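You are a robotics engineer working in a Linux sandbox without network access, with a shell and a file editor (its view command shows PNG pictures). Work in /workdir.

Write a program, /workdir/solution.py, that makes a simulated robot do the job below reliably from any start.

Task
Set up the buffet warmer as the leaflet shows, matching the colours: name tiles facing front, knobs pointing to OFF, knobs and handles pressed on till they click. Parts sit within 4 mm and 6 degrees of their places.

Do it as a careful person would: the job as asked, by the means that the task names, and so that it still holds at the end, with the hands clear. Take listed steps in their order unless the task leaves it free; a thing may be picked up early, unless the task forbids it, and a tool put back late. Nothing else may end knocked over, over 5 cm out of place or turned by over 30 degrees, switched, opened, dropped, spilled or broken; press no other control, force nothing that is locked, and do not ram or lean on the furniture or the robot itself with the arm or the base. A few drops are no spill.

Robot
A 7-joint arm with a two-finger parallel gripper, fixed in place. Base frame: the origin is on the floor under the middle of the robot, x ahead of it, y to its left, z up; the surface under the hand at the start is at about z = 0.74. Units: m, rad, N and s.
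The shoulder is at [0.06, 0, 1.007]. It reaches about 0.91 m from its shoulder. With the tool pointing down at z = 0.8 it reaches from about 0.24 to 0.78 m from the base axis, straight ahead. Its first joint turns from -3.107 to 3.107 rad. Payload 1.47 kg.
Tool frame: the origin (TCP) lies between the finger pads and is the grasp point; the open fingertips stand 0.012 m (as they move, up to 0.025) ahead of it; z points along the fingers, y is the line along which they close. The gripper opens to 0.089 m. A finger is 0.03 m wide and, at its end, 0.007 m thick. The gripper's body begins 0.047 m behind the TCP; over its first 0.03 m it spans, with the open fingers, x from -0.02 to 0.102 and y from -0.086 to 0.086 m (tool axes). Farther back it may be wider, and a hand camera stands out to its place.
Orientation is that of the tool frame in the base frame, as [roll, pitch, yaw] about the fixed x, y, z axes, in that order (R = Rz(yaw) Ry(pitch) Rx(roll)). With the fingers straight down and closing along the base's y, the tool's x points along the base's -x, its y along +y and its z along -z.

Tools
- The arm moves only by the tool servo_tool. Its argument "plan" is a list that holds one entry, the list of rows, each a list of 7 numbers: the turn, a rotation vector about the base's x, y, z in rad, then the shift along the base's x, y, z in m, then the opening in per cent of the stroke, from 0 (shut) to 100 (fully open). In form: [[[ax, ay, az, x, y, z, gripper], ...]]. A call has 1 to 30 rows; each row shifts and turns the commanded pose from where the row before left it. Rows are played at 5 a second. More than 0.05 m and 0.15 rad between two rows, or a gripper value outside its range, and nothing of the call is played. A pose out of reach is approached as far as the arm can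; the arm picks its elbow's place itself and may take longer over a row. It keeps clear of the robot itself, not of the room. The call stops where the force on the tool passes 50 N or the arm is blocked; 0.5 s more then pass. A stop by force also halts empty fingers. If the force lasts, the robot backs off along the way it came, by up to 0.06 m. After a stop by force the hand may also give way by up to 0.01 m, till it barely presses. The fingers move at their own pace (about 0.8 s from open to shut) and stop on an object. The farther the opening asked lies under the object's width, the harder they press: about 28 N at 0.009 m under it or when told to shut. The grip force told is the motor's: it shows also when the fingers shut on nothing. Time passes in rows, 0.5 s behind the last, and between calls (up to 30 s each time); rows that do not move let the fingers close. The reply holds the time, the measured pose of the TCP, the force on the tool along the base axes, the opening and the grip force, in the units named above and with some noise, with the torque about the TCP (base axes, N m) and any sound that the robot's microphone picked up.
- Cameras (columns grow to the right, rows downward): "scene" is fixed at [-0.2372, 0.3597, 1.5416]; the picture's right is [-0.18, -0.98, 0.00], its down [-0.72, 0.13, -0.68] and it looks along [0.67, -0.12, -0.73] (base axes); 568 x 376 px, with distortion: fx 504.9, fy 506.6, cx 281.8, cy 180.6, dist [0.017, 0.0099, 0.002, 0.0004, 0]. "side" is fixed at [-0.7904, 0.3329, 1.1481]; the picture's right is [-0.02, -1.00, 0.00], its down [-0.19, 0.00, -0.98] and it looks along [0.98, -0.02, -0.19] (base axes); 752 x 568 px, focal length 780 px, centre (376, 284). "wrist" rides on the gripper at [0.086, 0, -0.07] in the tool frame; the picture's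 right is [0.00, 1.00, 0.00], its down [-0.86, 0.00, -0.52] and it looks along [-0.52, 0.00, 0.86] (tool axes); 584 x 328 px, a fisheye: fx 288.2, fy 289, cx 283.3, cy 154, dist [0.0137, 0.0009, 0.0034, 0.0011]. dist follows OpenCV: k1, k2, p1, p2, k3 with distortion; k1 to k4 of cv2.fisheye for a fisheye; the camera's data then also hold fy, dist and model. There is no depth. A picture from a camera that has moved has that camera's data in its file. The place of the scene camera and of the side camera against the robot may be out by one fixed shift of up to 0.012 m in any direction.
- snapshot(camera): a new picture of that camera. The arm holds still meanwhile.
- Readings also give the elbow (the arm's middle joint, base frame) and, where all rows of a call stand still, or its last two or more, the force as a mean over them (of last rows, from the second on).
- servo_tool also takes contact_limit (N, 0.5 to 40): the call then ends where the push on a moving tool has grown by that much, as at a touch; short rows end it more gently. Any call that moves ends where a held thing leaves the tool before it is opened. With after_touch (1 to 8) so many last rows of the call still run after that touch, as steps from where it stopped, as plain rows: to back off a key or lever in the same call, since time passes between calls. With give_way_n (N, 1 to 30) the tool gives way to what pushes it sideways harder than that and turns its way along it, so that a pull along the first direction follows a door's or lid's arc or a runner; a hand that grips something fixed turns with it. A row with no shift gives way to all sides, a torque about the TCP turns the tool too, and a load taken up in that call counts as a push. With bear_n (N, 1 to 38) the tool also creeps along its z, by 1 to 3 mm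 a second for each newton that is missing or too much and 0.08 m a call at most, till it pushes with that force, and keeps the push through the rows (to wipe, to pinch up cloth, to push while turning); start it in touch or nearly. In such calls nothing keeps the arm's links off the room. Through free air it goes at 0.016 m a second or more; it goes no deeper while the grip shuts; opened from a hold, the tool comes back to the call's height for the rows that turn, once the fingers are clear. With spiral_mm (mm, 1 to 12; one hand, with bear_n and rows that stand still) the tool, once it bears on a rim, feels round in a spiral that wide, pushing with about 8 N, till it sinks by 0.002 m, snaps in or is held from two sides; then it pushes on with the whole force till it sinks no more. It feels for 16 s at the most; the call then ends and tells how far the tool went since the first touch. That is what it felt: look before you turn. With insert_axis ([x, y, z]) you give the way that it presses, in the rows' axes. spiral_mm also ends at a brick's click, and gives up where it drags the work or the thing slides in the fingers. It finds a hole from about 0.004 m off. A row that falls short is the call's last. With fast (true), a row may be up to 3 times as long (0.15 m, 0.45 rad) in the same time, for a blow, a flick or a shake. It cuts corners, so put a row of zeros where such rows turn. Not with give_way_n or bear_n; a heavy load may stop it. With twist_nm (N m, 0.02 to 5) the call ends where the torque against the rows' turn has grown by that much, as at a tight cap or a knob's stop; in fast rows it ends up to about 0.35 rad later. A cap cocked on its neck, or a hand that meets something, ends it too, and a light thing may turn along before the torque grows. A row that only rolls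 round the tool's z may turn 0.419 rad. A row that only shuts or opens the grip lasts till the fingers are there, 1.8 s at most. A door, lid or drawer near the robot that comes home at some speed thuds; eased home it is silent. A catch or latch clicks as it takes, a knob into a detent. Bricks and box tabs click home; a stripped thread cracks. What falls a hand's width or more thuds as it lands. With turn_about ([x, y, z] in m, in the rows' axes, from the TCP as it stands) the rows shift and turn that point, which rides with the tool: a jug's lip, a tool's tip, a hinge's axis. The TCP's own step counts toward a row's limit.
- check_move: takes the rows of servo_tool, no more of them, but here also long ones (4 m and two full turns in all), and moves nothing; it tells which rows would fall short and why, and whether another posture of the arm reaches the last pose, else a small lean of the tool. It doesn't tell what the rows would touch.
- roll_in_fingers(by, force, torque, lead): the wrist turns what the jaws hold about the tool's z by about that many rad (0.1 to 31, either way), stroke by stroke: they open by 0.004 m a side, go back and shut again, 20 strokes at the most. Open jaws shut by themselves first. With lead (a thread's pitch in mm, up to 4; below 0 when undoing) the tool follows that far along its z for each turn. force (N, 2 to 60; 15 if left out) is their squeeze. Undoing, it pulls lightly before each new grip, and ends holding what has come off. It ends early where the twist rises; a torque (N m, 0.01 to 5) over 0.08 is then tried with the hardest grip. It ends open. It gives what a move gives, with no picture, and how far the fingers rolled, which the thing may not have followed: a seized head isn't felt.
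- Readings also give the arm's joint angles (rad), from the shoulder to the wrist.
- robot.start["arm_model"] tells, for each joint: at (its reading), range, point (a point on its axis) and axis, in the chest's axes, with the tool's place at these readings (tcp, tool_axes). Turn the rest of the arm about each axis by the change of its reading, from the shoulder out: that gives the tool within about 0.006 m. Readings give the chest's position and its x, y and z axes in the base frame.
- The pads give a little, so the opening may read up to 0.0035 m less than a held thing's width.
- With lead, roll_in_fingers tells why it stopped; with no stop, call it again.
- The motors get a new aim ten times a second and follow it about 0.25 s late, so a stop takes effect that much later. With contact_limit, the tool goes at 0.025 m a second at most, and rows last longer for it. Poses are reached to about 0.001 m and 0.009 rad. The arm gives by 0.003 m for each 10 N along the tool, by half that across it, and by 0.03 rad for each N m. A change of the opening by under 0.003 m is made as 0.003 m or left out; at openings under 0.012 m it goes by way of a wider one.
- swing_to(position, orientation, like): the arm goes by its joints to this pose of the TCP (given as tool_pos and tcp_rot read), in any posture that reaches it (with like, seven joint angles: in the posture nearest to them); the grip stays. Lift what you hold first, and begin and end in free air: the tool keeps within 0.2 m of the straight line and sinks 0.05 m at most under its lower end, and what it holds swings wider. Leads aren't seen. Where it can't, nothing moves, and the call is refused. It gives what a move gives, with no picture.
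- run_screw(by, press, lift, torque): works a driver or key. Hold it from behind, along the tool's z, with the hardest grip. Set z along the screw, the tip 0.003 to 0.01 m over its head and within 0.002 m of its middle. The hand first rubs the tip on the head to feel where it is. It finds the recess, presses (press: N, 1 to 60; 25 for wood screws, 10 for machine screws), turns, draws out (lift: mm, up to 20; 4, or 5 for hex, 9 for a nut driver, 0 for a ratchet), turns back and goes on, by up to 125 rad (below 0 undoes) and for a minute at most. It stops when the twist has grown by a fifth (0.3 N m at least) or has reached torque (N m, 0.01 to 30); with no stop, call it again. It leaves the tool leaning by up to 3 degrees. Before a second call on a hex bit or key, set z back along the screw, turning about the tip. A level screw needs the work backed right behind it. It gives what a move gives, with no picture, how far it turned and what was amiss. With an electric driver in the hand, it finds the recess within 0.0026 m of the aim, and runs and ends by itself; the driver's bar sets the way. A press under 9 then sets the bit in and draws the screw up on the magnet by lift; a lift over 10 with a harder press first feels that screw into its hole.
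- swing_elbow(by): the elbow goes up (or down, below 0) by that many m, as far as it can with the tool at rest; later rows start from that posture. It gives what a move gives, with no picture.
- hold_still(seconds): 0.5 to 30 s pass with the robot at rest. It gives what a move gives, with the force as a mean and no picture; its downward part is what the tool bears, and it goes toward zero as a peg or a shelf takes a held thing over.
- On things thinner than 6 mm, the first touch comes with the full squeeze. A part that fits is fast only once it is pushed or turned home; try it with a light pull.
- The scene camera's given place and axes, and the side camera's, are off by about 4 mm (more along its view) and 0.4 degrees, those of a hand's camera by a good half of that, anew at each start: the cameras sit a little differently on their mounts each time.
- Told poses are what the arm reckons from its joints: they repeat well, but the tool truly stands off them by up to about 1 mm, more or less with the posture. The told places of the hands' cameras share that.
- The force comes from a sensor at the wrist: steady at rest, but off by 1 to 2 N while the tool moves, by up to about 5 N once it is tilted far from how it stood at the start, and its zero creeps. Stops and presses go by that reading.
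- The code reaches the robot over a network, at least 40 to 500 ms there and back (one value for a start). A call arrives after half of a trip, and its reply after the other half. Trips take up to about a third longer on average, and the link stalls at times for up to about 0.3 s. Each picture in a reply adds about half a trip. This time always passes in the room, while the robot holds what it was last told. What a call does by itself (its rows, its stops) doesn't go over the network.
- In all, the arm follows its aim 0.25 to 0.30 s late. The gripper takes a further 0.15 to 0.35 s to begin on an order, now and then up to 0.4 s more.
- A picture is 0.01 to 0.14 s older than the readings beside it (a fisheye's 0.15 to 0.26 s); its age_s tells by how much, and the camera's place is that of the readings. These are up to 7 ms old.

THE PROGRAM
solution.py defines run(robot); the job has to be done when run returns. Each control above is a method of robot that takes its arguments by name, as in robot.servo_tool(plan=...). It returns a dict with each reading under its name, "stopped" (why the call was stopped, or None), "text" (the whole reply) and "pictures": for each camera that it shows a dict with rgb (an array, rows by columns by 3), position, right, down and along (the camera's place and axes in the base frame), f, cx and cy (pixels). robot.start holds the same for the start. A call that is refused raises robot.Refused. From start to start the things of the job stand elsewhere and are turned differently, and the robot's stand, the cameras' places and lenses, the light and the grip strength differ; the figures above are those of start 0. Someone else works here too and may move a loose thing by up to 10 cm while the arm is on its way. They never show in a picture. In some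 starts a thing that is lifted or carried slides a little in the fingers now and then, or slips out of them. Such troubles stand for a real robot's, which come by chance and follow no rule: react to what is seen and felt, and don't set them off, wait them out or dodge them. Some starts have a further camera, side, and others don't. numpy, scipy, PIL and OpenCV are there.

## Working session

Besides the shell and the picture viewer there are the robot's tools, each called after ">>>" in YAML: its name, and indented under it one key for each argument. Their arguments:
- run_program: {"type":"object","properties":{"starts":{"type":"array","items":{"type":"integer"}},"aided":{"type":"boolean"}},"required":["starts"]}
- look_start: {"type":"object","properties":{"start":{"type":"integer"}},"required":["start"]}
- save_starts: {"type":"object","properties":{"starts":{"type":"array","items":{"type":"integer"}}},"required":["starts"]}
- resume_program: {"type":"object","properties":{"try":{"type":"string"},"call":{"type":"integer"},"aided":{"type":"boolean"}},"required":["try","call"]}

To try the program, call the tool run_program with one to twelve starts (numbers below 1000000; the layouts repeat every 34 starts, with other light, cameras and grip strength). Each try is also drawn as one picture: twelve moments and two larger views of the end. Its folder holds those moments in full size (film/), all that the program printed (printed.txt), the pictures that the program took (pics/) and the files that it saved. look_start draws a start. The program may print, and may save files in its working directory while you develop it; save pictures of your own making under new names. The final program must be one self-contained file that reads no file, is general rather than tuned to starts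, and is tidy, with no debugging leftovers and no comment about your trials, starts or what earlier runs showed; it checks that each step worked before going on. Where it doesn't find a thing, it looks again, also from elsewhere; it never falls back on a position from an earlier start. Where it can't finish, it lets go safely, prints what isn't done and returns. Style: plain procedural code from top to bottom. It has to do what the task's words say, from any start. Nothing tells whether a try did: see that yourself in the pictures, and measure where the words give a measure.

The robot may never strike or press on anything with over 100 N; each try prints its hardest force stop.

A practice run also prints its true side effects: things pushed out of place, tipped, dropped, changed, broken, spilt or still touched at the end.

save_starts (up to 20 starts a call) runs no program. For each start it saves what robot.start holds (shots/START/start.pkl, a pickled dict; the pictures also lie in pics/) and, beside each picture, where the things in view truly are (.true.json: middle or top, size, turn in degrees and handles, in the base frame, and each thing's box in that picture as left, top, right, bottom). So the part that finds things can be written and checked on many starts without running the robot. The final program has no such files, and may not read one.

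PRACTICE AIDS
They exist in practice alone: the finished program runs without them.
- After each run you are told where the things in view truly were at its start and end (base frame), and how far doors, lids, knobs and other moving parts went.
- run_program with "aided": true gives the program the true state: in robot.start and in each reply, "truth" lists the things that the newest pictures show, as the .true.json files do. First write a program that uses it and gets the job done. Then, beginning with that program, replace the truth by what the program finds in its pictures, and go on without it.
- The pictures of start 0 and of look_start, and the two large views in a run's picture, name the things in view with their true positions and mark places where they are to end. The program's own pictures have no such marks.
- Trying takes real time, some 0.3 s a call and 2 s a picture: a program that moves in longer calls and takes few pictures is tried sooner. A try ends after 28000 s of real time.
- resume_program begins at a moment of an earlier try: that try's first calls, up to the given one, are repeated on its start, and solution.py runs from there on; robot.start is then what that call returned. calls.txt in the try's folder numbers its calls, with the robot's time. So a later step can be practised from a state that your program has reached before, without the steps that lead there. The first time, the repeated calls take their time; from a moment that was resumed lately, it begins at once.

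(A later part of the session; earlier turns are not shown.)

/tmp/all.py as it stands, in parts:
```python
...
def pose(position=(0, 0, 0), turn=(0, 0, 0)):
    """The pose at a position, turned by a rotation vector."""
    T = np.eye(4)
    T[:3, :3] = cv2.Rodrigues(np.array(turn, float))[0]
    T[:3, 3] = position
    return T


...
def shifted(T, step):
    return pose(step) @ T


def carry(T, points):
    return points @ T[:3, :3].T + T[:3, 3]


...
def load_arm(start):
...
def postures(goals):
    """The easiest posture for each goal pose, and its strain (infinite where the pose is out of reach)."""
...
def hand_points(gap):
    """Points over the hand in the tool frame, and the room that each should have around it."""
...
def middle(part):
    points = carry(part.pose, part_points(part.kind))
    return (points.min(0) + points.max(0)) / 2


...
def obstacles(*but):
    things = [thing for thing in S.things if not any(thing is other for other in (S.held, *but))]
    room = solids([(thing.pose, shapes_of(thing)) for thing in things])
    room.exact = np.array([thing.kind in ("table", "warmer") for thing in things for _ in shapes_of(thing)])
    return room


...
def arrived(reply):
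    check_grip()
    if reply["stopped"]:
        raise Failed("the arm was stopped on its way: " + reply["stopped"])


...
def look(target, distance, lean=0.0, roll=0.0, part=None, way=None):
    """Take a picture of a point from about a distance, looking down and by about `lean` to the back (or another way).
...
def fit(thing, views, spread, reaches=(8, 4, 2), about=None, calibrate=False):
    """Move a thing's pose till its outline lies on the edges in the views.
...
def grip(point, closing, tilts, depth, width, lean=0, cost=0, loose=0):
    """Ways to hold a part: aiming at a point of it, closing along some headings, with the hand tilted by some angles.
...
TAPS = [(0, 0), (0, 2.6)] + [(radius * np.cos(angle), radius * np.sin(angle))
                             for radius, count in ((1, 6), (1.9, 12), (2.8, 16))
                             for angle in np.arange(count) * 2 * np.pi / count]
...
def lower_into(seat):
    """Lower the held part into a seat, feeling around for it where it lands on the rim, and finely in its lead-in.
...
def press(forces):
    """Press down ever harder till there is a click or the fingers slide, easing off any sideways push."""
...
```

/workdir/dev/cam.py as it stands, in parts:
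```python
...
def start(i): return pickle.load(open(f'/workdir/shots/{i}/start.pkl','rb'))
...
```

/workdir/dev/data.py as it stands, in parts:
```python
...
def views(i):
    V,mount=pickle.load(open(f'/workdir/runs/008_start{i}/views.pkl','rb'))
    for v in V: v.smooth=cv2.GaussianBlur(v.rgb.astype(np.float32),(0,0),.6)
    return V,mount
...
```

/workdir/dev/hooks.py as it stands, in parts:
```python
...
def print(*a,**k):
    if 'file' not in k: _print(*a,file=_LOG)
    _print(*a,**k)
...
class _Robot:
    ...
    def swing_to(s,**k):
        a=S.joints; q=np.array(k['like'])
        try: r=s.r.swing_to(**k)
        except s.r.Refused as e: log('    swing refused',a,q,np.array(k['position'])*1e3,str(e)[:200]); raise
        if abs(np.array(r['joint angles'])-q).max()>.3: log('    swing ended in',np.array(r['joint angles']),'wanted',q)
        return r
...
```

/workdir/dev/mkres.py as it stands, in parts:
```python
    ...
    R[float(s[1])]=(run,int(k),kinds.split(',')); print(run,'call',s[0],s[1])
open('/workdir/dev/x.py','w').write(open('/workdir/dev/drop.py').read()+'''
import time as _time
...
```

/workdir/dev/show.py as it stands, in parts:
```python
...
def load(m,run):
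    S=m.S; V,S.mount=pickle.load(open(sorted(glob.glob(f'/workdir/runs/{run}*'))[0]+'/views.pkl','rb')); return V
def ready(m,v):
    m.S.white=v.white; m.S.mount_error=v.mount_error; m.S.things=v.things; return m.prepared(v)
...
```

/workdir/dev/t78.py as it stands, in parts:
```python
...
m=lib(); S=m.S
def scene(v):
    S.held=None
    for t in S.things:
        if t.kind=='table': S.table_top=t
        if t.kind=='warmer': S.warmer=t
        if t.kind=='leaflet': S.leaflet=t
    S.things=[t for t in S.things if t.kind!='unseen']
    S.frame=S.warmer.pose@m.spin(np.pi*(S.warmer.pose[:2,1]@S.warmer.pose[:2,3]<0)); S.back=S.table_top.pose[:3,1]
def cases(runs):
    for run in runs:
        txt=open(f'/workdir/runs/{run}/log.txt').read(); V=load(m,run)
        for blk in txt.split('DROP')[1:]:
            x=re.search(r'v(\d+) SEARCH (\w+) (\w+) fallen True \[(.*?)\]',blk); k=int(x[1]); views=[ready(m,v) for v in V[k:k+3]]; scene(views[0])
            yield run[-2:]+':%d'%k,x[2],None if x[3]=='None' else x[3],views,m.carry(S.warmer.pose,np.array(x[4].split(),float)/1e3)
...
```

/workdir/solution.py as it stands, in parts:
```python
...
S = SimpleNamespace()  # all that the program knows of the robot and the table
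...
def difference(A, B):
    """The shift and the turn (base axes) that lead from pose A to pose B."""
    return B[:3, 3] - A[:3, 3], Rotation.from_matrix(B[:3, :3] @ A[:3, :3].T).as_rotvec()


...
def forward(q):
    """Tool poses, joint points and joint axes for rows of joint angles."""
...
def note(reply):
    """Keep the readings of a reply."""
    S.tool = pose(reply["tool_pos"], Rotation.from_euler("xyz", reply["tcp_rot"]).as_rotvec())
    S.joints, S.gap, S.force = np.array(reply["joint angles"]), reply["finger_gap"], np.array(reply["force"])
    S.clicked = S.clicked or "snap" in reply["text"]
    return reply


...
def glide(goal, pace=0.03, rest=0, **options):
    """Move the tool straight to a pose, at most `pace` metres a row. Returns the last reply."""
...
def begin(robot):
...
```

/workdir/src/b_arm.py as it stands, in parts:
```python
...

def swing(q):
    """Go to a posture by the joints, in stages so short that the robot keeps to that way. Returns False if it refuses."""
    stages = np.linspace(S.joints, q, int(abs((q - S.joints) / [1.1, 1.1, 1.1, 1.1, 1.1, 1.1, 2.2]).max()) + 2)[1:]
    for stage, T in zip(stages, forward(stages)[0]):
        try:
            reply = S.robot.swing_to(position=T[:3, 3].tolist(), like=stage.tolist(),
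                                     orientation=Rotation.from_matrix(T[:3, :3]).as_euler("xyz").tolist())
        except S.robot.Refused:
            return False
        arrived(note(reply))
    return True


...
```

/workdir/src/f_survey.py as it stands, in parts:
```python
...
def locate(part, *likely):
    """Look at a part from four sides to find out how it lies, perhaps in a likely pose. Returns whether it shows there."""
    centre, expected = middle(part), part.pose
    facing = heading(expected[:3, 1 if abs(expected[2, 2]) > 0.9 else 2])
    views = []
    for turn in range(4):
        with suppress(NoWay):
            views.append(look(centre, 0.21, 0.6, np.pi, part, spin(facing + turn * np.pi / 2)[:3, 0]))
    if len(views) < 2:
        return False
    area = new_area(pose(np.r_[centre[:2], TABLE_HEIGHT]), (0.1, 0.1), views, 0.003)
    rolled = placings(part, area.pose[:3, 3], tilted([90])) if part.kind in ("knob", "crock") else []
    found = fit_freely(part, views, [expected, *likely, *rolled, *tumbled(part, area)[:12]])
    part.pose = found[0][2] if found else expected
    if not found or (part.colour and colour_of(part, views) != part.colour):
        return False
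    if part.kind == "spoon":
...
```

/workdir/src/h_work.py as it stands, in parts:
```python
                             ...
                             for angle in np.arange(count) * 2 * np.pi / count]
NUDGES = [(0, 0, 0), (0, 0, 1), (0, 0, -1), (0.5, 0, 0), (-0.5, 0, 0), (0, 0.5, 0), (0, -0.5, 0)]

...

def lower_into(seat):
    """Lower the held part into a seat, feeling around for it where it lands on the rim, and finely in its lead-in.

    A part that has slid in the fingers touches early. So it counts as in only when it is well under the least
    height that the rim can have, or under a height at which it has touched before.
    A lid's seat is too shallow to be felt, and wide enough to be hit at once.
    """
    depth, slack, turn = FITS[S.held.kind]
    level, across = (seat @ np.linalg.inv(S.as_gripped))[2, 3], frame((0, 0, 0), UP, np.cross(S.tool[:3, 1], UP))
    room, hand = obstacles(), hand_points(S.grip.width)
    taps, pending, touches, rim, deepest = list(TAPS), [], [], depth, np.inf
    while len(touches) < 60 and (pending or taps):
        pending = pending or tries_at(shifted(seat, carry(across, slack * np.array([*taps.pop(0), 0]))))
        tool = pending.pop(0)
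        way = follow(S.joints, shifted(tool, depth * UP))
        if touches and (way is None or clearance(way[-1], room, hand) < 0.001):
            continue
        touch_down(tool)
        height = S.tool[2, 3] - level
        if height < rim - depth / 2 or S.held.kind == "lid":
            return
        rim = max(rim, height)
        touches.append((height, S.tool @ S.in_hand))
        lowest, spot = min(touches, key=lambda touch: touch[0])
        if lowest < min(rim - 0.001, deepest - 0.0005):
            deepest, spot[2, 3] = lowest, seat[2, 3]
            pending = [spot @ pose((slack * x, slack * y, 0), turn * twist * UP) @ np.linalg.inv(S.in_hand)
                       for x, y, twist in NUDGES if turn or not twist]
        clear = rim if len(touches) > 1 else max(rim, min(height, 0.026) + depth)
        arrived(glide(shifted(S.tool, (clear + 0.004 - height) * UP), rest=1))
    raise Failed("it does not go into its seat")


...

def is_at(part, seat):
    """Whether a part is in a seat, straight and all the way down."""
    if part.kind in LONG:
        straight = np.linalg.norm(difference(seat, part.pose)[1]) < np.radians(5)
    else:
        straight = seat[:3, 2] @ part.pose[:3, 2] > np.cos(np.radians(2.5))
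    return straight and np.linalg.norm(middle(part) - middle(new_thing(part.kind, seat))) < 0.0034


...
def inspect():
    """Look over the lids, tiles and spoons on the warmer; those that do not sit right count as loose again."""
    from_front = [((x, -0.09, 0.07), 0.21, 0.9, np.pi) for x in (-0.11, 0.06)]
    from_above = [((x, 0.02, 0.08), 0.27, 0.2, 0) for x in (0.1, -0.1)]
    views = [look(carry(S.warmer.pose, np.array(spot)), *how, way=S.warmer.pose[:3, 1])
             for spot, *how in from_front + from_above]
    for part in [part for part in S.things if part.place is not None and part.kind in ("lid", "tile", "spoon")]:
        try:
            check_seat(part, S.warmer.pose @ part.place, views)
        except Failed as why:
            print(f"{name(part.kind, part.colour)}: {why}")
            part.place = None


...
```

```bash
cd /workdir && sed -n 196,232p runs/033_start162/log.txt | cut -c1-220; echo ...; grep -n -v "swing refused" runs/033_start162/log.txt | awk -F: '$1>232' | head -30 | cut -c1-200; grep "swing refused" runs/033_start162/log.txt | tail -3 | cut -c1-200; echo; grep -h "swing refused" runs/032_start26/log.txt runs/032_start58/log.txt | awk 'NR%4==1' | cut -c1-200
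```

```text
    t912 play {} asked [0. 0. 0.] went [-0.1 -0.1  0.1] F [-0.1  0.  -0.2] gap 33.5 |  
    v68 fit spoon 0.13 d [-0.  -0.  -0.1] t [-0.   0.1  0. ] in hand
      slid [-0.  -0.  -0.1]
    v68 fit warmer 0.73 d [-0.1 -0.1 -0. ] t [ 0.  0. -0.] [-0.  0.  0.] r[0. 0. 0.]
      above -0.1 at [-125.1   74.9] -0.2 F [-0.1  0.1  0.5] off [-0.1  0.7] gap 33.5
    t946 play {'bear_n': 5, 'insert_axis': [0, 0, -1]} asked [0. 0. 0.] went [ 0.3  0.4 -0.1] F [ 0.  -0.2  4.8] gap 33.5 |  
    v69 SITS spoon yellow True 0.92 [-0.2  0.   0.2] [ 0.1  0.3 -0.1]
    v70 fit spoon 0.80 d [ 0.4 -0.4  0. ] t [0.  0.  0.2] [  90.7 -279.    12.1] r[ 0.   0.  -6.7]
      shows 0.81
t957 TAKE spoon red cost 4.1 w34 grip z [ 0.   0.5 -0.9] x [-0.  -0.9 -0.5] at [  90.7 -279.    12.1] r[ 0.   0.  -6.7] [ 0.4 -0.2 -0.   2.6  0.5  0.3  2.4]
    v71 fit spoon 0.86 d [-0.6  0.3  0. ] t [ 0.   0.  -0.1] [  90.2 -278.7   12.1] r[ 0.   0.  -6.8]
      shows 0.87
    t978 play {} asked [0. 0. 0.] went [0. 0. 0.] F [ 0.2  0.2 -0.3] gap 33.5 |  
    v72 fit spoon 0.48 d [ 0.2  0.  -0. ] t [-0.   0.1 -0. ] in hand
      slid [ 0.2  0.  -0. ]
    v72 fit warmer 0.92 d [-0.1 -0.2 -0.1] t [ 0.  0. -0.] [ 0. -0.  0.] r[ 0.  0. -0.]
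      above 0.1 at [-0.7 74.4] -0.1 F [-0.8  0.1  0.4] off [-0.3  0.3] gap 33.5
    t1016 play {'bear_n': 5, 'insert_axis': [0, 0, -1]} asked [0. 0. 0.] went [ 0.2  0.4 -0.2] F [-1.3  0.6  5.5] gap 33.5 |  
    v73 SITS spoon red True 0.92 [ 1.2 -0.   0.1] [0.1 0.1 0.1]
    v74 fit spoon 0.79 d [ 0.5 -0.   0. ] t [0.  0.  1.5] [  31.3 -272.    12.1] r[ 0.   0.  -7.2]
      shows 0.83
t1031 TAKE spoon green cost 4.7 w34 grip z [-0.   0.8 -0.6] x [-0.   0.6  0.8] at [  31.3 -272.    12.1] r[ 0.   0.  -7.2] [ 0.3 -0.2 -0.   3.  -0.7 -0.6  0.3]
    v75 fit spoon 0.85 d [ 0.2 -0.2  0. ] t [0.  0.  0.4] [  31.5 -272.2   12.1] r[ 0.   0.  -6.9]
      shows 0.95
    t1049 play {} asked [0. 0. 0.] went [ 0.5 -0.3  0.2] F [ 0.2  0.3 -0.4] gap 33.5 |  
    swing refused [ 0.3 -0.2 -0.1  2.3 -2.1 -0.4  1.8] [ 0.4  0.1  0.   2.  -1.2 -0.1  1. ] [ 611.4  335.  1114.4] it found no way there; nothing moved
    swing refused [ 0.1 -0.2  0.1  2.2 -2.3 -0.5  2.1] [ 0.3  0.   0.1  1.9 -1.4 -0.2  1.2] [ 597.   353.9 1197. ] it found no way there; nothing moved
    swing refused [ 0.  -0.2  0.2  2.  -2.5 -0.7  2.3] [ 0.2  0.   0.2  1.8 -1.5 -0.3  1.4] [ 583.8  362.1 1273. ] it found no way there; nothing moved
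    swing refused [-0.1 -0.2  0.4  1.7 -2.6 -0.8  2.5] [ 0.1  0.   0.3  1.5 -1.6 -0.3  1.5] [ 562.4  370.7 1373.6] it found no way there; nothing moved
    swing refused [ 0.   0.1  0.4  1.6 -1.6 -0.5  1.4] [ 0.3  0.3  0.3  1.5 -0.6 -0.1  0.4] [ 699.3  387.3 1258.4] it found no way there; nothing moved
    swing refused [ 0.   0.1  0.4  1.6 -1.6 -0.5  1.4] [ 0.2  0.3  0.3  1.6 -0.6 -0.1  0.4] [ 682.5  373.  1275.7] it found no way there; nothing moved
    swing refused [ 0.   0.1  0.4  1.6 -1.6 -0.5  1.4] [ 0.2  0.2  0.3  1.6 -0.6 -0.   0.4] [ 667.8  359.7 1295.7] it found no way there; nothing moved
    swing refused [ 0.   0.1  0.4  1.6 -1.6 -0.5  1.4] [ 0.2  0.1  0.3  1.7 -0.6  0.   0.4] [ 651.1  338.2 1327.4] it found no way there; nothing moved
the green spoon: there is no clear way for the arm
    swing refused [ 0.   0.1  0.4  1.6 -1.6 -0.5  1.4] [ 0.5  0.1  0.2  1.8 -0.8  0.   0.8] [ 579.9  447.  1235.8] it found no way there; nothing moved
    swing refused [ 0.   0.1  0.4  1.6 -1.6 -0.5  1.4] [ 0.5  0.1  0.2  1.8 -0.8  0.   0.8] [ 579.9  447.  1235.8] it found no way there; nothing moved
    swing refused [ 0.   0.1  0.4  1.6 -1.6 -0.5  1.4] [ 0.5  0.1  0.2  1.8 -0.8  0.   0.8] [ 579.9  447.  1235.8] it found no way there; nothing moved
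...
630:    swing ended in [ 0.6  0.   0.4  2.5  0.5 -0.3 -0.4] wanted [ 1.   0.  -0.   2.5  0.5 -0.3 -0.4]
631:    v77 fit warmer 0.66 d [ 0.5 -0.3  0. ] t [0.  0.  0.1] [0. 0. 0.] r[ 0.  0. -0.]
632:    v78 fit spoon 0.51 d [-0.5  0.  -0.6] t [ 0.  -0.4 -0. ] in hand
633:      slid [-0.5  0.  -0.6]
634:    v78 fit warmer 0.69 d [ 0.1  0.7 -0. ] t [ 0.  0. -0.] [0. 0. 0.] r[0. 0. 0.]
635:      above 0.2 at [125.4  73.7] 0.2 F [0.4 0.2 0.8] off [ 0.4 -0.2] gap 33.5
636:    t1230 play {'bear_n': 5, 'insert_axis': [0, 0, -1]} asked [0. 0. 0.] went [-0.1  0.3 -0.1] F [ 0.3 -0.2  4.9] gap 33.5 |  
637:    v79 SITS spoon green True 0.92 [-0.3 -0.4 -0.1] [0.2 0.  0.5]
638:    v83 SITS lid None True 0.50 [-0.3 -0.2 -0.1] [-0.3  0.1 -0. ]
639:    v83 SITS lid None True 0.54 [-0.3  1.  -0.2] [-0.3  0.  -0. ]
640:    v83 SITS lid None True 0.47 [-0.7  1.4 -0.3] [-0.4 -0.4 -0. ]
641:    v83 SITS spoon yellow True 0.86 [-0.8  0.8 -0.6] [ 0.2  0.1 -0.5]
642:    v83 SITS spoon red True 0.93 [ 0.4 -0.1 -0. ] [ 0.2  0.  -0.2]
643:    v83 SITS spoon green True 0.84 [ 0.2 -0.2 -0.1] [0.2 0.5 0.4]
644:    v83 SITS tile yellow True 0.66 [-1.9  0.4  0.2] [-0.4 -0.7 -0.7]
645:    v83 SITS tile red True 0.84 [-1.2  0.4  0.4] [-0.9 -0.2 -0. ]
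646:    v83 SITS tile green True 0.84 [-0.2  0.4  0.4] [-0.3 -0.3  0.2]
647:the warmer is set up
    swing refused [ 0.   0.1  0.4  1.6 -1.6 -0.5  1.4] [ 0.5  0.4  0.2  1.2 -0.8  0.5  0.8] [ 696.5  396.  1325. ] it found no way there; nothing moved
    swing refused [ 0.   0.1  0.4  1.6 -1.6 -0.5  1.4] [ 0.5  0.4  0.2  1.2 -0.8  0.5  0.8] [ 696.5  396.  1325. ] it found no way there; nothing moved
    swing refused [ 0.   0.1  0.4  1.6 -1.6 -0.5  1.4] [ 0.5  0.3  0.2  1.2 -0.8  0.6  0.8] [ 683.6  379.9 1354.1] it found no way there; nothing moved

    swing refused [ 1.9  0.5 -1.6  2.2 -1.3 -0.5 -0.7] [ 2.5  1.  -2.5  2.3 -2.  -1.4 -1.1] [ 257.6  282.  1120. ] it found no way there; nothing moved
    swing refused [ 1.9  0.5 -1.6  2.2 -1.3 -0.5 -0.7] [ 2.9  1.1 -2.6  2.8 -2.  -1.  -1.2] [230.5 243.3 980. ] it found no way there; nothing moved
    swing refused [ 1.9  0.5 -1.6  2.2 -1.4 -0.5 -0.7] [ 2.5  1.  -2.5  2.3 -2.  -1.4 -1.1] [ 257.6  282.1 1120. ] it found no way there; nothing moved
    swing refused [ 1.9  0.5 -1.6  2.2 -1.4 -0.5 -0.7] [ 2.9  1.  -2.6  2.8 -2.  -1.  -1.2] [230.5 243.4 980. ] it found no way there; nothing moved
    swing refused [ 1.6 -0.6  0.1  2.7 -0.4  0.8  1.2] [ 2.  -0.1  0.1  2.3 -0.7  1.   1.6] [-21.8 427.1 951.5] it found no way there; nothing moved
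    swing refused [ 1.6 -0.6  0.1  2.5 -0.4  0.9  1.1] [ 2.  -0.2  0.1  2.2 -0.7  1.2  1.5] [ -21.8  427.1 1020. ] it found no way there; nothing moved
    swing refused [ 1.6 -0.6  0.1  2.  -0.3  1.4  0.9] [ 2.  -0.1  0.1  2.3 -0.7  1.   1.6] [-21.8 427.1 951.5] it found no way there; nothing moved
    swing refused [ 1.6 -0.6  0.1  2.  -0.3  1.4  0.9] [ 2.  -0.4  0.1  2.3 -0.6  1.2  1.5] [ -12.7  380.  1020. ] it found no way there; nothing moved
```

```bash
cd /workdir; grep -c . runs/033_start162/calls.txt; grep -n -E "swing_to" runs/033_start162/calls.txt | tail -12 | cut -c1-260; python - <<'E'
import pickle,numpy as np
s=pickle.load(open('/workdir/shots/26/start.pkl','rb')); print(np.array(s['arm_model']['range']))
E
```

```text
549
512:512 1196.2 s swing_to
517:517 1205.1 s swing_to
531:531 1239.3 s swing_to
532:532 1241.7 s swing_to
535:535 1246.8 s swing_to
536:536 1249.7 s swing_to
537:537 1252.7 s swing_to
540:540 1257.3 s swing_to
541:541 1259.9 s swing_to
546:546 1273.1 s swing_to
547:547 1275.0 s swing_to
548:548 1277.2 s swing_to
[[-3.05433  3.05433]
 [-2.02458  2.05949]
 [-3.05433  3.05433]
 [-0.05236  3.15905]
 [-3.05433  3.05433]
 [-1.65806  3.10669]
 [-3.05433  3.05433]]
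```

```bash
cd /workdir && cat > dev/sw.py <<'E'

np.set_printoptions(precision=2,suppress=True,linewidth=190)
def run(robot):
    begin(robot)
    def sw(q,like=True,tag=''):
        q=np.array(q,float); T=forward(q[None])[0][0]; a=S.joints
        k=dict(position=T[:3,3].tolist(),orientation=Rotation.from_matrix(T[:3,:3]).as_euler('xyz').tolist())
        if like: k['like']=q.tolist()
        try: note(robot.swing_to(**k)); print(tag,'ok ',a,'->',q,'got',S.joints,'at',T[:3,3]); return True
        except robot.Refused as e: print(tag,'REF',a,'->',q,'at',T[:3,3],str(e)[:40]); return False
    A=[0,.1,.4,1.6,-1.6,-.5,1.4]
    def toA():
        if abs(S.joints-A).max()>.25:
            for q in ([.3,.05,.2,1.7,-.6,-.5,.4],A): sw(q,tag='  toA')
    sw([.7,-.1,0,1.6,0,.6,-.8]); sw([.5,0,.1,1.6,0,-.5,-.2]); toA()
    for q in ([.1,.1,.4,1.6,-1.6,-.5,1.4],[.3,.3,.3,1.5,-.6,-.1,.4],[.5,.4,.2,1.2,-.8,.5,.8],[0,.1,.4,1.6,-1.6,.5,1.4],[.6,.4,.1,1.5,0,.4,0]):
        if not sw(q,tag='test'): sw(q,False,tag='nolike')
        toA()
    end=np.array([.6,.4,.1,1.5,0,.4,0])
    for T in forward(np.linspace(S.joints,end,9))[0][1:]:
        r=glide(T); print('glide',S.joints,'miss',np.linalg.norm(difference(S.tool,T)[0]),r['stopped'])
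E
cat src/*.py dev/sw.py > solution.py
```

```text
(no output)
```

>>> run_program:
  starts: [162]
  aided: true

```text
start 162: the program ran to its end; ended at 50 s after 25 calls; force stops 0; side effects: none; picture: runs/034_start162/film.png
truly, at the start (base frame, m): buffet warmer middle [0.599, 0.469, 0.783], turned -42.0 degrees; yellow crock middle [0.266, 0.621, 0.778], turned -126.0 degrees; crock lid middle [0.658, 0.066, 0.763], turned 45.0 degrees; yellow name tile middle [0.381, 0.326, 0.774], turned -38.0 degrees; yellow buffet spoon middle [0.537, 0.173, 0.816], turned -48.0 degrees; red crock middle [0.376, 0.705, 0.778], turned 134.0 degrees; crock lid middle [0.847, -0.007, 0.763], turned -152.0 degrees; red name tile middle [0.263, 0.419, 0.774], turned -38.0 degrees; red buffet spoon middle [0.497, 0.217, 0.816], turned -48.0 degrees; green crock middle [0.182, 0.519, 0.778], turned 121.0 degrees; crock lid middle [0.77, 0.121, 0.763], turned 47.0 degrees; green name tile middle [0.322, 0.373, 0.774], turned -38.0 degrees; green buffet spoon middle [0.457, 0.262, 0.816], turned -48.0 degrees; white heat knob middle [0.312, 0.519, 0.75], turned -39.0 degrees; white heat knob middle [0.374, 0.47, 0.75], turned -114.0 degrees; white heat knob middle [0.429, 0.378, 0.75], turned 42.0 degrees
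truly, at the end (base frame, m): buffet warmer middle [0.599, 0.469, 0.783], turned -42.0 degrees; yellow crock middle [0.266, 0.621, 0.778], turned -126.0 degrees; crock lid middle [0.658, 0.066, 0.763], turned 45.0 degrees; yellow name tile middle [0.381, 0.326, 0.774], turned -38.0 degrees; yellow buffet spoon middle [0.537, 0.173, 0.816], turned -48.0 degrees; red crock middle [0.376, 0.705, 0.778], turned 134.0 degrees; crock lid middle [0.847, -0.007, 0.763], turned -152.0 degrees; red name tile middle [0.263, 0.419, 0.774], turned -38.0 degrees; red buffet spoon middle [0.497, 0.217, 0.816], turned -48.0 degrees; green crock middle [0.182, 0.519, 0.778], turned 121.0 degrees; crock lid middle [0.77, 0.121, 0.763], turned 47.0 degrees; green name tile middle [0.322, 0.373, 0.774], turned -38.0 degrees; green buffet spoon middle [0.457, 0.262, 0.816], turned -48.0 degrees; white heat knob middle [0.312, 0.519, 0.75], turned -39.0 degrees; white heat knob middle [0.374, 0.47, 0.75], turned -114.0 degrees; white heat knob middle [0.429, 0.378, 0.75], turned 42.0 degrees
 1.5  -0.61 -0.1   0.41] at [0.65 0.43 1.31]
  toA ok  [ 0.31  0.3   0.28  1.5  -0.61 -0.1   0.41] -> [ 0.3   0.05  0.2   1.7  -0.6  -0.5   0.4 ] got [ 0.3   0.05  0.2   1.7  -0.6  -0.5   0.4 ] at [0.56 0.39 1.43]
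  toA ok  [ 0.3   0.05  0.2   1.7  -0.6  -0.5   0.4 ] -> [ 0.   0.1  0.4  1.6 -1.6 -0.5  1.4] got [ 0.    0.1   0.39  1.61 -1.58 -0.5   1.38] at [0.55 0.4  1.31]
test ok  [ 0.    0.1   0.39  1.61 -1.58 -0.5   1.38] -> [ 0.5  0.4  0.2  1.2 -0.8  0.5  0.8] got [ 0.5   0.4   0.19  1.2  -0.8   0.5   0.8 ] at [0.68 0.43 1.28]
  toA ok  [ 0.5   0.4   0.19  1.2  -0.8   0.5   0.8 ] -> [ 0.3   0.05  0.2   1.7  -0.6  -0.5   0.4 ] got [ 0.44  0.05  0.05  1.7  -0.62 -0.49  0.42] at [0.56 0.39 1.43]
  toA ok  [ 0.44  0.05  0.05  1.7  -0.62 -0.49  0.42] -> [ 0.   0.1  0.4  1.6 -1.6 -0.5  1.4] got [ 0.08  0.09  0.32  1.61 -1.58 -0.51  1.39] at [0.55 0.4  1.31]
test ok  [ 0.08  0.09  0.32  1.61 -1.58 -0.51  1.39] -> [ 0.   0.1  0.4  1.6 -1.6  0.5  1.4] got [ 0.13  0.1   0.26  1.6  -1.59  0.49  1.4 ] at [0.71 0.21 1.3 ]
  toA ok  [ 0.13  0.1   0.26  1.6  -1.59  0.49  1.4 ] -> [ 0.3   0.05  0.2   1.7  -0.6  -0.5   0.4 ] got [ 0.32  0.04  0.18  1.7  -0.6  -0.5   0.41] at [0.56 0.39 1.43]
  toA ok  [ 0.32  0.04  0.18  1.7  -0.6  -0.5   0.41] -> [ 0.   0.1  0.4  1.6 -1.6 -0.5  1.4] got [ 0.02  0.1   0.38  1.61 -1.58 -0.5   1.38] at [0.55 0.4  1.31]
test ok  [ 0.02  0.1   0.38  1.61 -1.58 -0.5   1.38] -> [0.6 0.4 0.1 1.5 0.  0.4 0. ] got [ 0.59  0.4   0.11  1.5  -0.    0.4   0.01] at [0.64 0.47 1.11]
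  toA ok  [ 0.59  0.4   0.11  1.5  -0.    0.4   0.01] -> [ 0.3   0.05  0.2   1.7  -0.6  -0.5   0.4 ] got [ 0.29  0.05  0.21  1.7  -0.59 -0.5   0.39] at [0.56 0.39 1.43]
  toA ok  [ 0.29  0.05  0.21  1.7  -0.59 -0.5   0.39] -> [ 0.   0.1  0.4  1.6 -1.6 -0.5  1.4] got [ 0.16  0.09  0.23  1.6  -1.59 -0.52  1.4 ] at [0.55 0.4  1.31]
glide [ 0.18  0.13  0.25  1.59 -1.39 -0.4   1.22] miss 0.0007335034263650157 None
glide [ 0.29  0.17  0.17  1.59 -1.14 -0.29  1.  ] miss 0.001096925455379507 None
glide [ 0.32  0.21  0.18  1.54 -1.08 -0.17  0.96] miss 0.0016741512123394158 None
glide [ 0.17  0.27  0.39  1.51 -1.04 -0.02  0.89] miss 0.0015737644213116343 None
glide [ 0.13  0.33  0.5   1.49 -0.9   0.13  0.73] miss 0.00045324131692858164 None
glide [ 0.12  0.38  0.57  1.48 -0.8   0.25  0.61] miss 0.0009905547115868511 None
glide [ 0.1   0.44  0.67  1.47 -0.69  0.37  0.48] miss 0.000694019128601405 None
glide [ 0.09  0.51  0.75  1.47 -0.59  0.47  0.36] miss 0.0006525653574081988 None
```

```bash
cd /workdir && head -8 runs/034_start162/printed.txt; sed -n 484,514p runs/033_start162/calls.txt; sed -n 622,631p runs/033_start162/log.txt | cut -c1-200; grep "swing refused" runs/033_start162/log.txt | cut -c1-140 | sort | uniq -c | sort -k1 -n -r | head -30
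```

```text
 ok  [-1.9  -0.9   1.26  1.79  0.85  1.67  2.45] -> [ 0.7 -0.1  0.   1.6  0.   0.6 -0.8] got [ 0.63 -0.1   0.07  1.59  0.02  0.6  -0.81] at [0.53 0.39 1.35]
 ok  [ 0.63 -0.1   0.07  1.59  0.02  0.6  -0.81] -> [ 0.5  0.   0.1  1.6  0.  -0.5 -0.2] got [ 0.57 -0.    0.03  1.6  -0.   -0.5  -0.2 ] at [0.54 0.33 1.55]
  toA ok  [ 0.57 -0.    0.03  1.6  -0.   -0.5  -0.2 ] -> [ 0.3   0.05  0.2   1.7  -0.6  -0.5   0.4 ] got [ 0.48  0.05  0.01  1.7  -0.6  -0.51  0.41] at [0.56 0.39 1.43]
  toA ok  [ 0.48  0.05  0.01  1.7  -0.6  -0.51  0.41] -> [ 0.   0.1  0.4  1.6 -1.6 -0.5  1.4] got [ 0.03  0.1   0.36  1.59 -1.6  -0.51  1.4 ] at [0.55 0.4  1.31]
test ok  [ 0.03  0.1   0.36  1.59 -1.6  -0.51  1.4 ] -> [ 0.1  0.1  0.4  1.6 -1.6 -0.5  1.4] got [ 0.09  0.09  0.41  1.6  -1.6  -0.49  1.4 ] at [0.51 0.44 1.31]
test ok  [ 0.09  0.09  0.41  1.6  -1.6  -0.49  1.4 ] -> [ 0.3  0.3  0.3  1.5 -0.6 -0.1  0.4] got [ 0.31  0.3   0.28  1.5  -0.61 -0.1   0.41] at [0.65 0.43 1.31]
  toA ok  [ 0.31  0.3   0.28  1.5  -0.61 -0.1   0.41] -> [ 0.3   0.05  0.2   1.7  -0.6  -0.5   0.4 ] got [ 0.3   0.05  0.2   1.7  -0.6  -0.5   0.4 ] at [0.56 0.39 1.43]
  toA ok  [ 0.3   0.05  0.2   1.7  -0.6  -0.5   0.4 ] -> [ 0.   0.1  0.4  1.6 -1.6 -0.5  1.4] got [ 0.    0.1   0.39  1.61 -1.58 -0.5   1.38] at [0.55 0.4  1.31]
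484 1015.8 s servo_tool
485 1017.8 s servo_tool
486 1019.8 s servo_tool
487 1026.4 s servo_tool
488 1026.7 s snapshot
489 1029.5 s swing_to
490 1030.9 s servo_tool
491 1031.2 s snapshot
492 1033.3 s servo_tool
493 1034.5 s servo_tool
494 1036.4 s swing_to
495 1038.2 s swing_to
496 1039.6 s servo_tool
497 1039.8 s snapshot
498 1041.5 s servo_tool
499 1042.7 s servo_tool
500 1045.2 s servo_tool
501 1046.4 s servo_tool
502 1047.6 s servo_tool
503 1049.4 s servo_tool
504 1051.3 s servo_tool
505 1054.1 s servo_tool
506 1056.2 s servo_tool
507 1057.7 s servo_tool
508 1059.3 s servo_tool
509 1061.1 s servo_tool
510 1064.0 s swing_to
511 1194.0 s swing_to
512 1196.2 s swing_to
513 1197.4 s servo_tool
514 1197.7 s snapshot
    swing refused [ 0.   0.1  0.4  1.6 -1.6 -0.5  1.4] [ 0.5  0.4  0.2  1.2 -0.8  0.5  0.8] [ 696.5  396.  1325. ] it found no way there; nothing moved
    swing refused [ 0.   0.1  0.4  1.6 -1.6 -0.5  1.4] [ 0.5  0.4  0.2  1.2 -0.8  0.5  0.8] [ 696.5  396.  1325. ] it found no way there; nothing moved
    swing refused [ 0.   0.1  0.4  1.6 -1.6 -0.5  1.4] [ 0.5  0.4  0.2  1.2 -0.8  0.5  0.8] [ 696.5  396.  1325. ] it found no way there; nothing moved
    swing refused [ 0.   0.1  0.4  1.6 -1.6 -0.5  1.4] [ 0.5  0.4  0.2  1.2 -0.8  0.5  0.8] [ 696.5  396.  1325. ] it found no way there; nothing moved
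    swing refused [ 0.   0.1  0.4  1.6 -1.6 -0.5  1.4] [ 0.5  0.4  0.2  1.2 -0.8  0.5  0.8] [ 696.5  396.  1325. ] it found no way there; nothing moved
    swing refused [ 0.   0.1  0.4  1.6 -1.6 -0.5  1.4] [ 0.5  0.4  0.2  1.2 -0.8  0.5  0.8] [ 696.5  396.  1325. ] it found no way there; nothing moved
    swing refused [ 0.   0.1  0.4  1.6 -1.6 -0.5  1.4] [ 0.5  0.4  0.2  1.2 -0.8  0.5  0.8] [ 696.5  396.  1325. ] it found no way there; nothing moved
    swing refused [ 0.   0.1  0.4  1.6 -1.6 -0.5  1.4] [ 0.5  0.3  0.2  1.2 -0.8  0.6  0.8] [ 683.6  379.9 1354.1] it found no way there; nothing moved
    swing ended in [ 0.6  0.   0.4  2.5  0.5 -0.3 -0.4] wanted [ 1.   0.  -0.   2.5  0.5 -0.3 -0.4]
    v77 fit warmer 0.66 d [ 0.5 -0.3  0. ] t [0.  0.  0.1] [0. 0. 0.] r[ 0.  0. -0.]
     16     swing refused [ 0.   0.1  0.4  1.6 -1.6 -0.5  1.4] [ 0.5  0.   0.2  1.5 -0.8  0.3  0.8] [ 594.3  398.9 1363.4] it found no way there; no
     14     swing refused [ 0.   0.1  0.4  1.6 -1.6 -0.5  1.4] [ 0.5  0.4  0.2  1.2 -0.8  0.5  0.8] [ 696.5  396.  1325. ] it found no way there; no
     12     swing refused [ 0.   0.1  0.4  1.6 -1.6 -0.5  1.4] [ 0.9 -0.1  0.1  2.1 -0.5  0.5  0.9] [ 409.7  447.3 1089.9] it found no way there; no
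     12     swing refused [ 0.   0.1  0.4  1.6 -1.6 -0.5  1.4] [ 0.6  0.2  0.2  1.5 -1.   0.3  1.4] [ 600.7  458.6 1287.4] it found no way there; no
     12     swing refused [ 0.   0.1  0.4  1.6 -1.6 -0.5  1.4] [ 0.5 -0.1  0.2  1.9 -0.6 -0.   0.4] [ 554.7  411.2 1271.6] it found no way there; no
     12     swing refused [ 0.   0.1  0.4  1.6 -1.6 -0.5  1.4] [ 0.5  0.1  0.2  1.7 -0.9  0.2  1.1] [ 576.6  448.5 1281.2] it found no way there; no
     12     swing refused [ 0.   0.1  0.4  1.6 -1.6 -0.5  1.4] [ 0.5  0.1  0.2  1.7 -0.8  0.1  0.8] [ 582.3  429.4 1283.5] it found no way there; no
     12     swing refused [ 0.   0.1  0.4  1.6 -1.6 -0.5  1.4] [ 0.4 -0.1  0.2  1.9 -0.9 -0.1  0.8] [ 525.   436.4 1257.7] it found no way there; no
     12     swing refused [ 0.   0.1  0.4  1.6 -1.6 -0.5  1.4] [ 0.4  0.1  0.2  1.7 -0.7  0.2  0.5] [ 608.6  401.8 1287.3] it found no way there; no
     12     swing refused [ 0.   0.1  0.4  1.6 -1.6 -0.5  1.4] [ 0.4  0.1  0.2  1.6 -0.6  0.3  0.2] [ 656.9  363.4 1287.2] it found no way there; no
     10     swing refused [ 0.   0.1  0.4  1.6 -1.6 -0.5  1.4] [ 0.6  0.4  0.1  1.2 -1.   0.5  1.6] [ 672.6  454.8 1263.2] it found no way there; no
     10     swing refused [ 0.   0.1  0.4  1.6 -1.6 -0.5  1.4] [ 0.6  0.2  0.1  1.6 -1.   0.3  1.4] [ 597.8  473.8 1237.3] it found no way there; no
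     10     swing refused [ 0.   0.1  0.4  1.6 -1.6 -0.5  1.4] [ 0.5  0.3  0.2  1.4 -0.8  0.3  0.8] [ 664.   424.7 1265.3] it found no way there; no
     10     swing refused [ 0.   0.1  0.4  1.6 -1.6 -0.5  1.4] [ 0.5  0.3  0.2  1.3 -0.9  0.4  1. ] [ 666.5  439.6 1267.5] it found no way there; no
     10     swing refused [ 0.   0.1  0.4  1.6 -1.6 -0.5  1.4] [ 0.5  0.1  0.2  1.8 -0.8  0.   0.8] [ 579.9  447.  1235.8] it found no way there; no
     10     swing refused [ 0.   0.1  0.4  1.6 -1.6 -0.5  1.4] [ 0.5  0.1  0.2  1.7 -1.   0.1  1.1] [ 574.4  463.9 1231.3] it found no way there; no
     10     swing refused [ 0.   0.1  0.4  1.6 -1.6 -0.5  1.4] [ 0.4  0.3  0.2  1.4 -0.7  0.4  0.5] [ 686.   399.2 1266.3] it found no way there; no
     10     swing refused [ 0.   0.1  0.4  1.6 -1.6 -0.5  1.4] [ 0.4  0.2  0.2  1.6 -0.6  0.2  0.1] [ 655.4  383.9 1244.7] it found no way there; no
     10     swing refused [ 0.   0.1  0.4  1.6 -1.6 -0.5  1.4] [ 0.4  0.1  0.2  1.7 -0.7  0.1  0.4] [ 606.9  421.4 1243.2] it found no way there; no
     10     swing refused [ 0.   0.1  0.4  1.6 -1.6 -0.5  1.4] [ 0.3  0.3  0.2  1.4 -0.6  0.4 -0.1] [ 717.8  350.5 1250.3] it found no way there; no
      8     swing refused [ 0.   0.1  0.4  1.6 -1.6 -0.5  1.4] [ 0.9  0.  -0.   2.1 -0.7  0.3  1.1] [ 430.8  470.  1013.4] it found no way there; no
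      8     swing refused [ 0.   0.1  0.4  1.6 -1.6 -0.5  1.4] [ 0.6  0.1  0.2  1.8 -1.1  0.1  1.6] [ 542.6  481.1 1206.6] it found no way there; no
      8     swing refused [ 0.   0.1  0.4  1.6 -1.6 -0.5  1.4] [ 0.5  0.   0.2  1.9 -0.9 -0.2  0.9] [ 530.6  455.4 1206.9] it found no way there; no
      8     swing refused [ 0.   0.1  0.4  1.6 -1.6 -0.5  1.4] [ 0.4  0.   0.2  1.9 -0.5 -0.1  0.3] [ 566.   432.8 1234.9] it found no way there; no
      8     swing refused [ 0.   0.1  0.4  1.6 -1.6 -0.5  1.4] [ 0.3  0.1  0.3  1.8 -0.8 -0.1  0.5] [ 605.2  396.7 1292.5] it found no way there; no
      2     swing refused [ 0.   0.1  0.4  1.6 -1.6 -0.5  1.4] [ 0.6  0.3  0.1  1.3 -1.   0.5  1.6] [ 644.5  440.1 1298.4] it found no way there; no
      2     swing refused [ 0.   0.1  0.4  1.6 -1.6 -0.5  1.4] [ 0.6  0.2  0.1  1.3 -1.   0.6  1.6] [ 628.9  422.  1338.6] it found no way there; no
      2     swing refused [ 0.   0.1  0.4  1.6 -1.6 -0.5  1.4] [ 0.6  0.1  0.2  1.8 -1.1  0.1  1.6] [ 542.6  481.1 1206.7] it found no way there; no
      2     swing refused [ 0.   0.1  0.4  1.6 -1.6 -0.5  1.4] [ 0.5  0.3  0.2  1.2 -0.8  0.6  0.8] [ 683.6  379.9 1354.1] it found no way there; no
      2     swing refused [ 0.   0.1  0.4  1.6 -1.6 -0.5  1.4] [ 0.5  0.2  0.2  1.4 -0.9  0.5  1. ] [ 632.1  403.1 1340.3] it found no way there; no
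```

```bash
cd /workdir && python - <<'E'
import sys; sys.path.insert(0,'/workdir/dev'); from ed import *
sub(B,'''def swing(q):
    """Go to a posture by the joints, in stages so short that the robot keeps to that way. Returns False if it refuses."""
''','''def trace(q):
    """Lead the tool gently along the way that it takes in a swing to a posture. Returns whether the arm follows."""
    for T in forward(np.linspace(S.joints, q, int(abs(q - S.joints).max() / 0.15) + 2))[0][1:]:
        arrived(glide(T, contact_limit=12))
        if np.linalg.norm(difference(S.tool, T)[0]) > 0.012:
            return False
    return True


def swing(q):
    """Go to a posture by the joints, in stages so short that the robot keeps to that way. Returns whether it got there."""
''')
sub(B,'''        except S.robot.Refused:
            return False
        arrived(note(reply))''','''        except S.robot.Refused:
            return S.held is not None and trace(q)
        arrived(note(reply))''')
sub(H,'''    A lid's seat is too shallow to be felt, and wide enough to be hit at once.
    """''','''    A lid's seat is shallow: where one round of touches finds nothing lower, it goes back to the middle.
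    """''')
sub(H,'''    room, hand = obstacles(), hand_points(S.grip.width)
    taps, pending, touches, rim, deepest = list(TAPS), [], [], depth, np.inf
''','''    room, hand, shallow = obstacles(), hand_points(S.grip.width), S.held.kind == "lid"
    taps, pending, touches, rim, deepest = list(SHALLOW_TAPS if shallow else TAPS), [], [], depth, np.inf
''')
sub(H,'''        if height < rim - depth / 2 or S.held.kind == "lid":
            return
''','''        if height < rim - depth / 2 or (shallow and not taps):
            return
''')
sub(H,'''        if lowest < min(rim - 0.001, deepest - 0.0005):
''','''        if lowest < min(rim - 0.001, deepest - 0.0005) and not shallow:
''')
sub(H,'''NUDGES = [''','''SHALLOW_TAPS = [(0, 0), *TAPS[2:8], (0, 0)]
NUDGES = [''')
sub(H,'''def is_at(part, seat):''','''def over_crock(seat):
    """A lid's seat, moved toward where the crock under it was seen to stand: a crock has some play in its well."""
    crock = min((thing for thing in S.things if thing.kind == "crock" and thing.place is not None),
                key=lambda crock: np.linalg.norm(middle(crock) - seat[:3, 3]))
    return shifted(seat, difference(S.warmer.pose @ crock.place, crock.pose)[0] * [0.7, 0.7, 0])


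def is_at(part, seat):''')
sub(H,'''    lower_into(seat)
    press((8''','''    lower_into(over_crock(seat) if part.kind == "lid" else seat)
    press((8''')
sub(H,'''    views = [look(carry(S.warmer.pose, np.array(spot)), *how, way=S.warmer.pose[:3, 1])
             for spot, *how in from_front + from_above]
''','''    views = []
    for spot, *how in from_front + from_above:
        with suppress(NoWay):
            views.append(look(carry(S.warmer.pose, np.array(spot)), *how, way=S.warmer.pose[:3, 1]))
''')
E
./mk; cat > dev/t87.py <<'E'
from t78 import *
import pickle
# which inspect looks are possible in the reversed layout, at the end of the job
run=sys.argv[1]; V=load(m,run); v=ready(m,V[int(sys.argv[2])]); scene(v)
m.load_arm(pickle.load(open('/workdir/shots/%d/start.pkl'%(int(run[9:])%34),'rb')))
S.tool=v.tool; S.joints=m.postures([v.tool])[0][0]; S.gap=.04; S.opening=50
def travel(T,q): print('   to',np.round(q,1),'cam',np.round(m.carry(np.linalg.inv(S.warmer.pose),(T@S.mount)[:3,3])*1e3))
m.travel=travel; m.snapshot=lambda:None
from_front = [((x, -0.09, 0.07), 0.21, 0.9, np.pi) for x in (-0.11, 0.06)]
from_above = [((x, 0.02, 0.08), 0.27, 0.2, 0) for x in (0.1, -0.1)]
more=[((x, -0.09, 0.07), 0.21, lean, roll) for lean,roll in((.5,np.pi),(-.6,0),(-.6,np.pi)) for x in (-0.11, 0.06)]
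for spot,*how in from_front+from_above+more:
    print(spot,how)
    try: m.look(m.carry(S.warmer.pose,np.array(spot)),*how,way=S.warmer.pose[:3,1])
    except m.NoWay as e: print('   ',e)
E
cd dev && python t87.py 033_start138 80; grep -h "SITS" ../runs/029_start104/log.txt | tail -10
```

```text
(-0.11, -0.09, 0.07) [0.21, 0.9, 3.141592653589793]
    there is no place to look from
(0.06, -0.09, 0.07) [0.21, 0.9, 3.141592653589793]
    there is no place to look from
(0.1, 0.02, 0.08) [0.27, 0.2, 0]
   to [ 1.1  0.5 -0.   1.3 -0.3  1.6  1.8] cam [100. -34. 345.]
(-0.1, 0.02, 0.08) [0.27, 0.2, 0]
   to [ 0.7  0.5 -0.1  1.4 -0.4  1.5  1.5] cam [-100.  -34.  345.]
(-0.11, -0.09, 0.07) [0.21, 0.5, 3.141592653589793]
   to [ 0.5  0.1 -0.   2.2 -0.2  0.4 -0.2] cam [-52. -65. 325.]
(0.06, -0.09, 0.07) [0.21, 0.5, 3.141592653589793]
   to [ 0.7  0.2 -0.   1.9 -0.   0.7 -0.1] cam [  67. -116.  278.]
(-0.11, -0.09, 0.07) [0.21, -0.6, 0]
   to [ 0.6  0.4 -0.2  1.6  0.2  0.9  2.6] cam [-110.   29.  243.]
(0.06, -0.09, 0.07) [0.21, -0.6, 0]
   to [ 1.2  0.3 -0.5  1.8  0.3  0.8  2.9] cam [ 60.  29. 243.]
(-0.11, -0.09, 0.07) [0.21, -0.6, 3.141592653589793]
   to [ 0.2  0.2  0.1  2.   0.6  0.7 -1. ] cam [-157.  -47.  325.]
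(0.06, -0.09, 0.07) [0.21, -0.6, 3.141592653589793]
   to [ 0.7 -0.  -0.   2.3  0.2  0.4 -0.3] cam [ 48. -54. 330.]
    v80 SITS lid None True 0.55 [ 0.3 -0.5  0.1] [-0.  0.  0.]
    v80 SITS lid None True 0.45 [ 0.4 -1.1 -0.1] [-0.1 -0.   0. ]
    v80 SITS spoon yellow True 0.71 [ 1.3 -0.2 -0.1] [0.3 0.1 1.3]
    v80 SITS spoon red True 0.71 [1.  0.1 0.5] [-0.   0.1  0.4]
    v80 SITS spoon green True 0.75 [ 1.1  0.7 -0.7] [-0.3  0.2 -0.3]
    v80 SITS tile yellow True 0.82 [ 1.5 -0.5  0.4] [0.5 0.7 0.4]
    v80 SITS tile red True 0.87 [ 0.8 -0.2  0.8] [0.3 0.1 0. ]
    v80 SITS tile green True 0.78 [ 0.4 -0.3  0.7] [ 0.3  0.1 -0.4]
    v80 SITS handle None True 0.63 [0.2 0.1 0.2] [-0.1 -0.  -0.5]
    v80 SITS handle None True 0.46 [ 0.7 -0.5 -0.4] [0.1 0.1 0. ]
```

```bash
cd /workdir && python - <<'E'
import sys; sys.path.insert(0,'/workdir/dev'); from ed import *
sub(H,'''    from_front = [((x, -0.09, 0.07), 0.21, 0.9, np.pi) for x in (-0.11, 0.06)]
''','''    from_robot = (0.9, np.pi) if S.warmer.pose[:3, 1] @ S.back > 0 else (-0.6, 0)
    at_tiles = [((x, -0.09, 0.07), 0.21, *from_robot) for x in (-0.11, 0.06)]
''')
sub(H,'in from_front + from_above','in at_tiles + from_above')
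E
./mk; cat > dev/t88.py <<'E'
from t78 import *
import glob
for run in sys.argv[1:]:
    V=load(m,run); txt=open(f'/workdir/runs/{run}/log.txt').read()
    ks=[int(k) for k in re.findall(r'v(\d+) SITS lid',txt)]
    for n,k in enumerate(ks):
        group=ks.count(k)>1
        views=[ready(m,v) for v in (V[k-3:k+1] if group else V[k:k+1])]; scene(views[-1])
        fits=[f for f in V[k].fits if f[0]=='lid']; seat=fits[(n-ks.index(k))][2]
        part=min([t for t in S.things if t.kind=='lid'],key=lambda t:np.linalg.norm(t.pose[:3,3]-seat[:3,3]))
        out=[]
        for lean in [np.zeros(3)]+[a*w for a in(-.06,.06) for w in (m.X,m.Y)]:
            part.pose=seat@m.pose((0,0,.045*np.linalg.norm(lean)),lean)
            s=m.fit(part,views,(0.002, 0.002, 0.002, 0.04, 0.04, 0),(8,4,2),seat)
            out.append((s,np.degrees(np.arccos(min(part.pose[2,2],1))),(part.pose[2,3]-seat[2,3])*1e3))
        b=max(out); print(run[9:],k,'first %.2f %.1f %.1f'%out[0],'best %.2f %.1f %.1f'%b,flush=True)
E
cd dev && (python t88.py 033_start138 033_start140 033_start144 033_start145 > /tmp/o1 & python t88.py 033_start146 033_start149 033_start154 033_start157 > /tmp/o2 & python t88.py 033_start162 033_start164 033_start167 033_start168 > /tmp/o3; wait); cat /tmp/o1 /tmp/o2 /tmp/o3 | awk '{ if ($8-$4>0.005 || $4<0.45 || $5>1.2) print }'; cat /tmp/o? | wc -l
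```

```text
138 48 first 0.34 0.4 0.1 best 0.45 3.6 2.8
168 87 first 0.44 0.4 -0.1 best 0.44 0.4 -0.1
69
```

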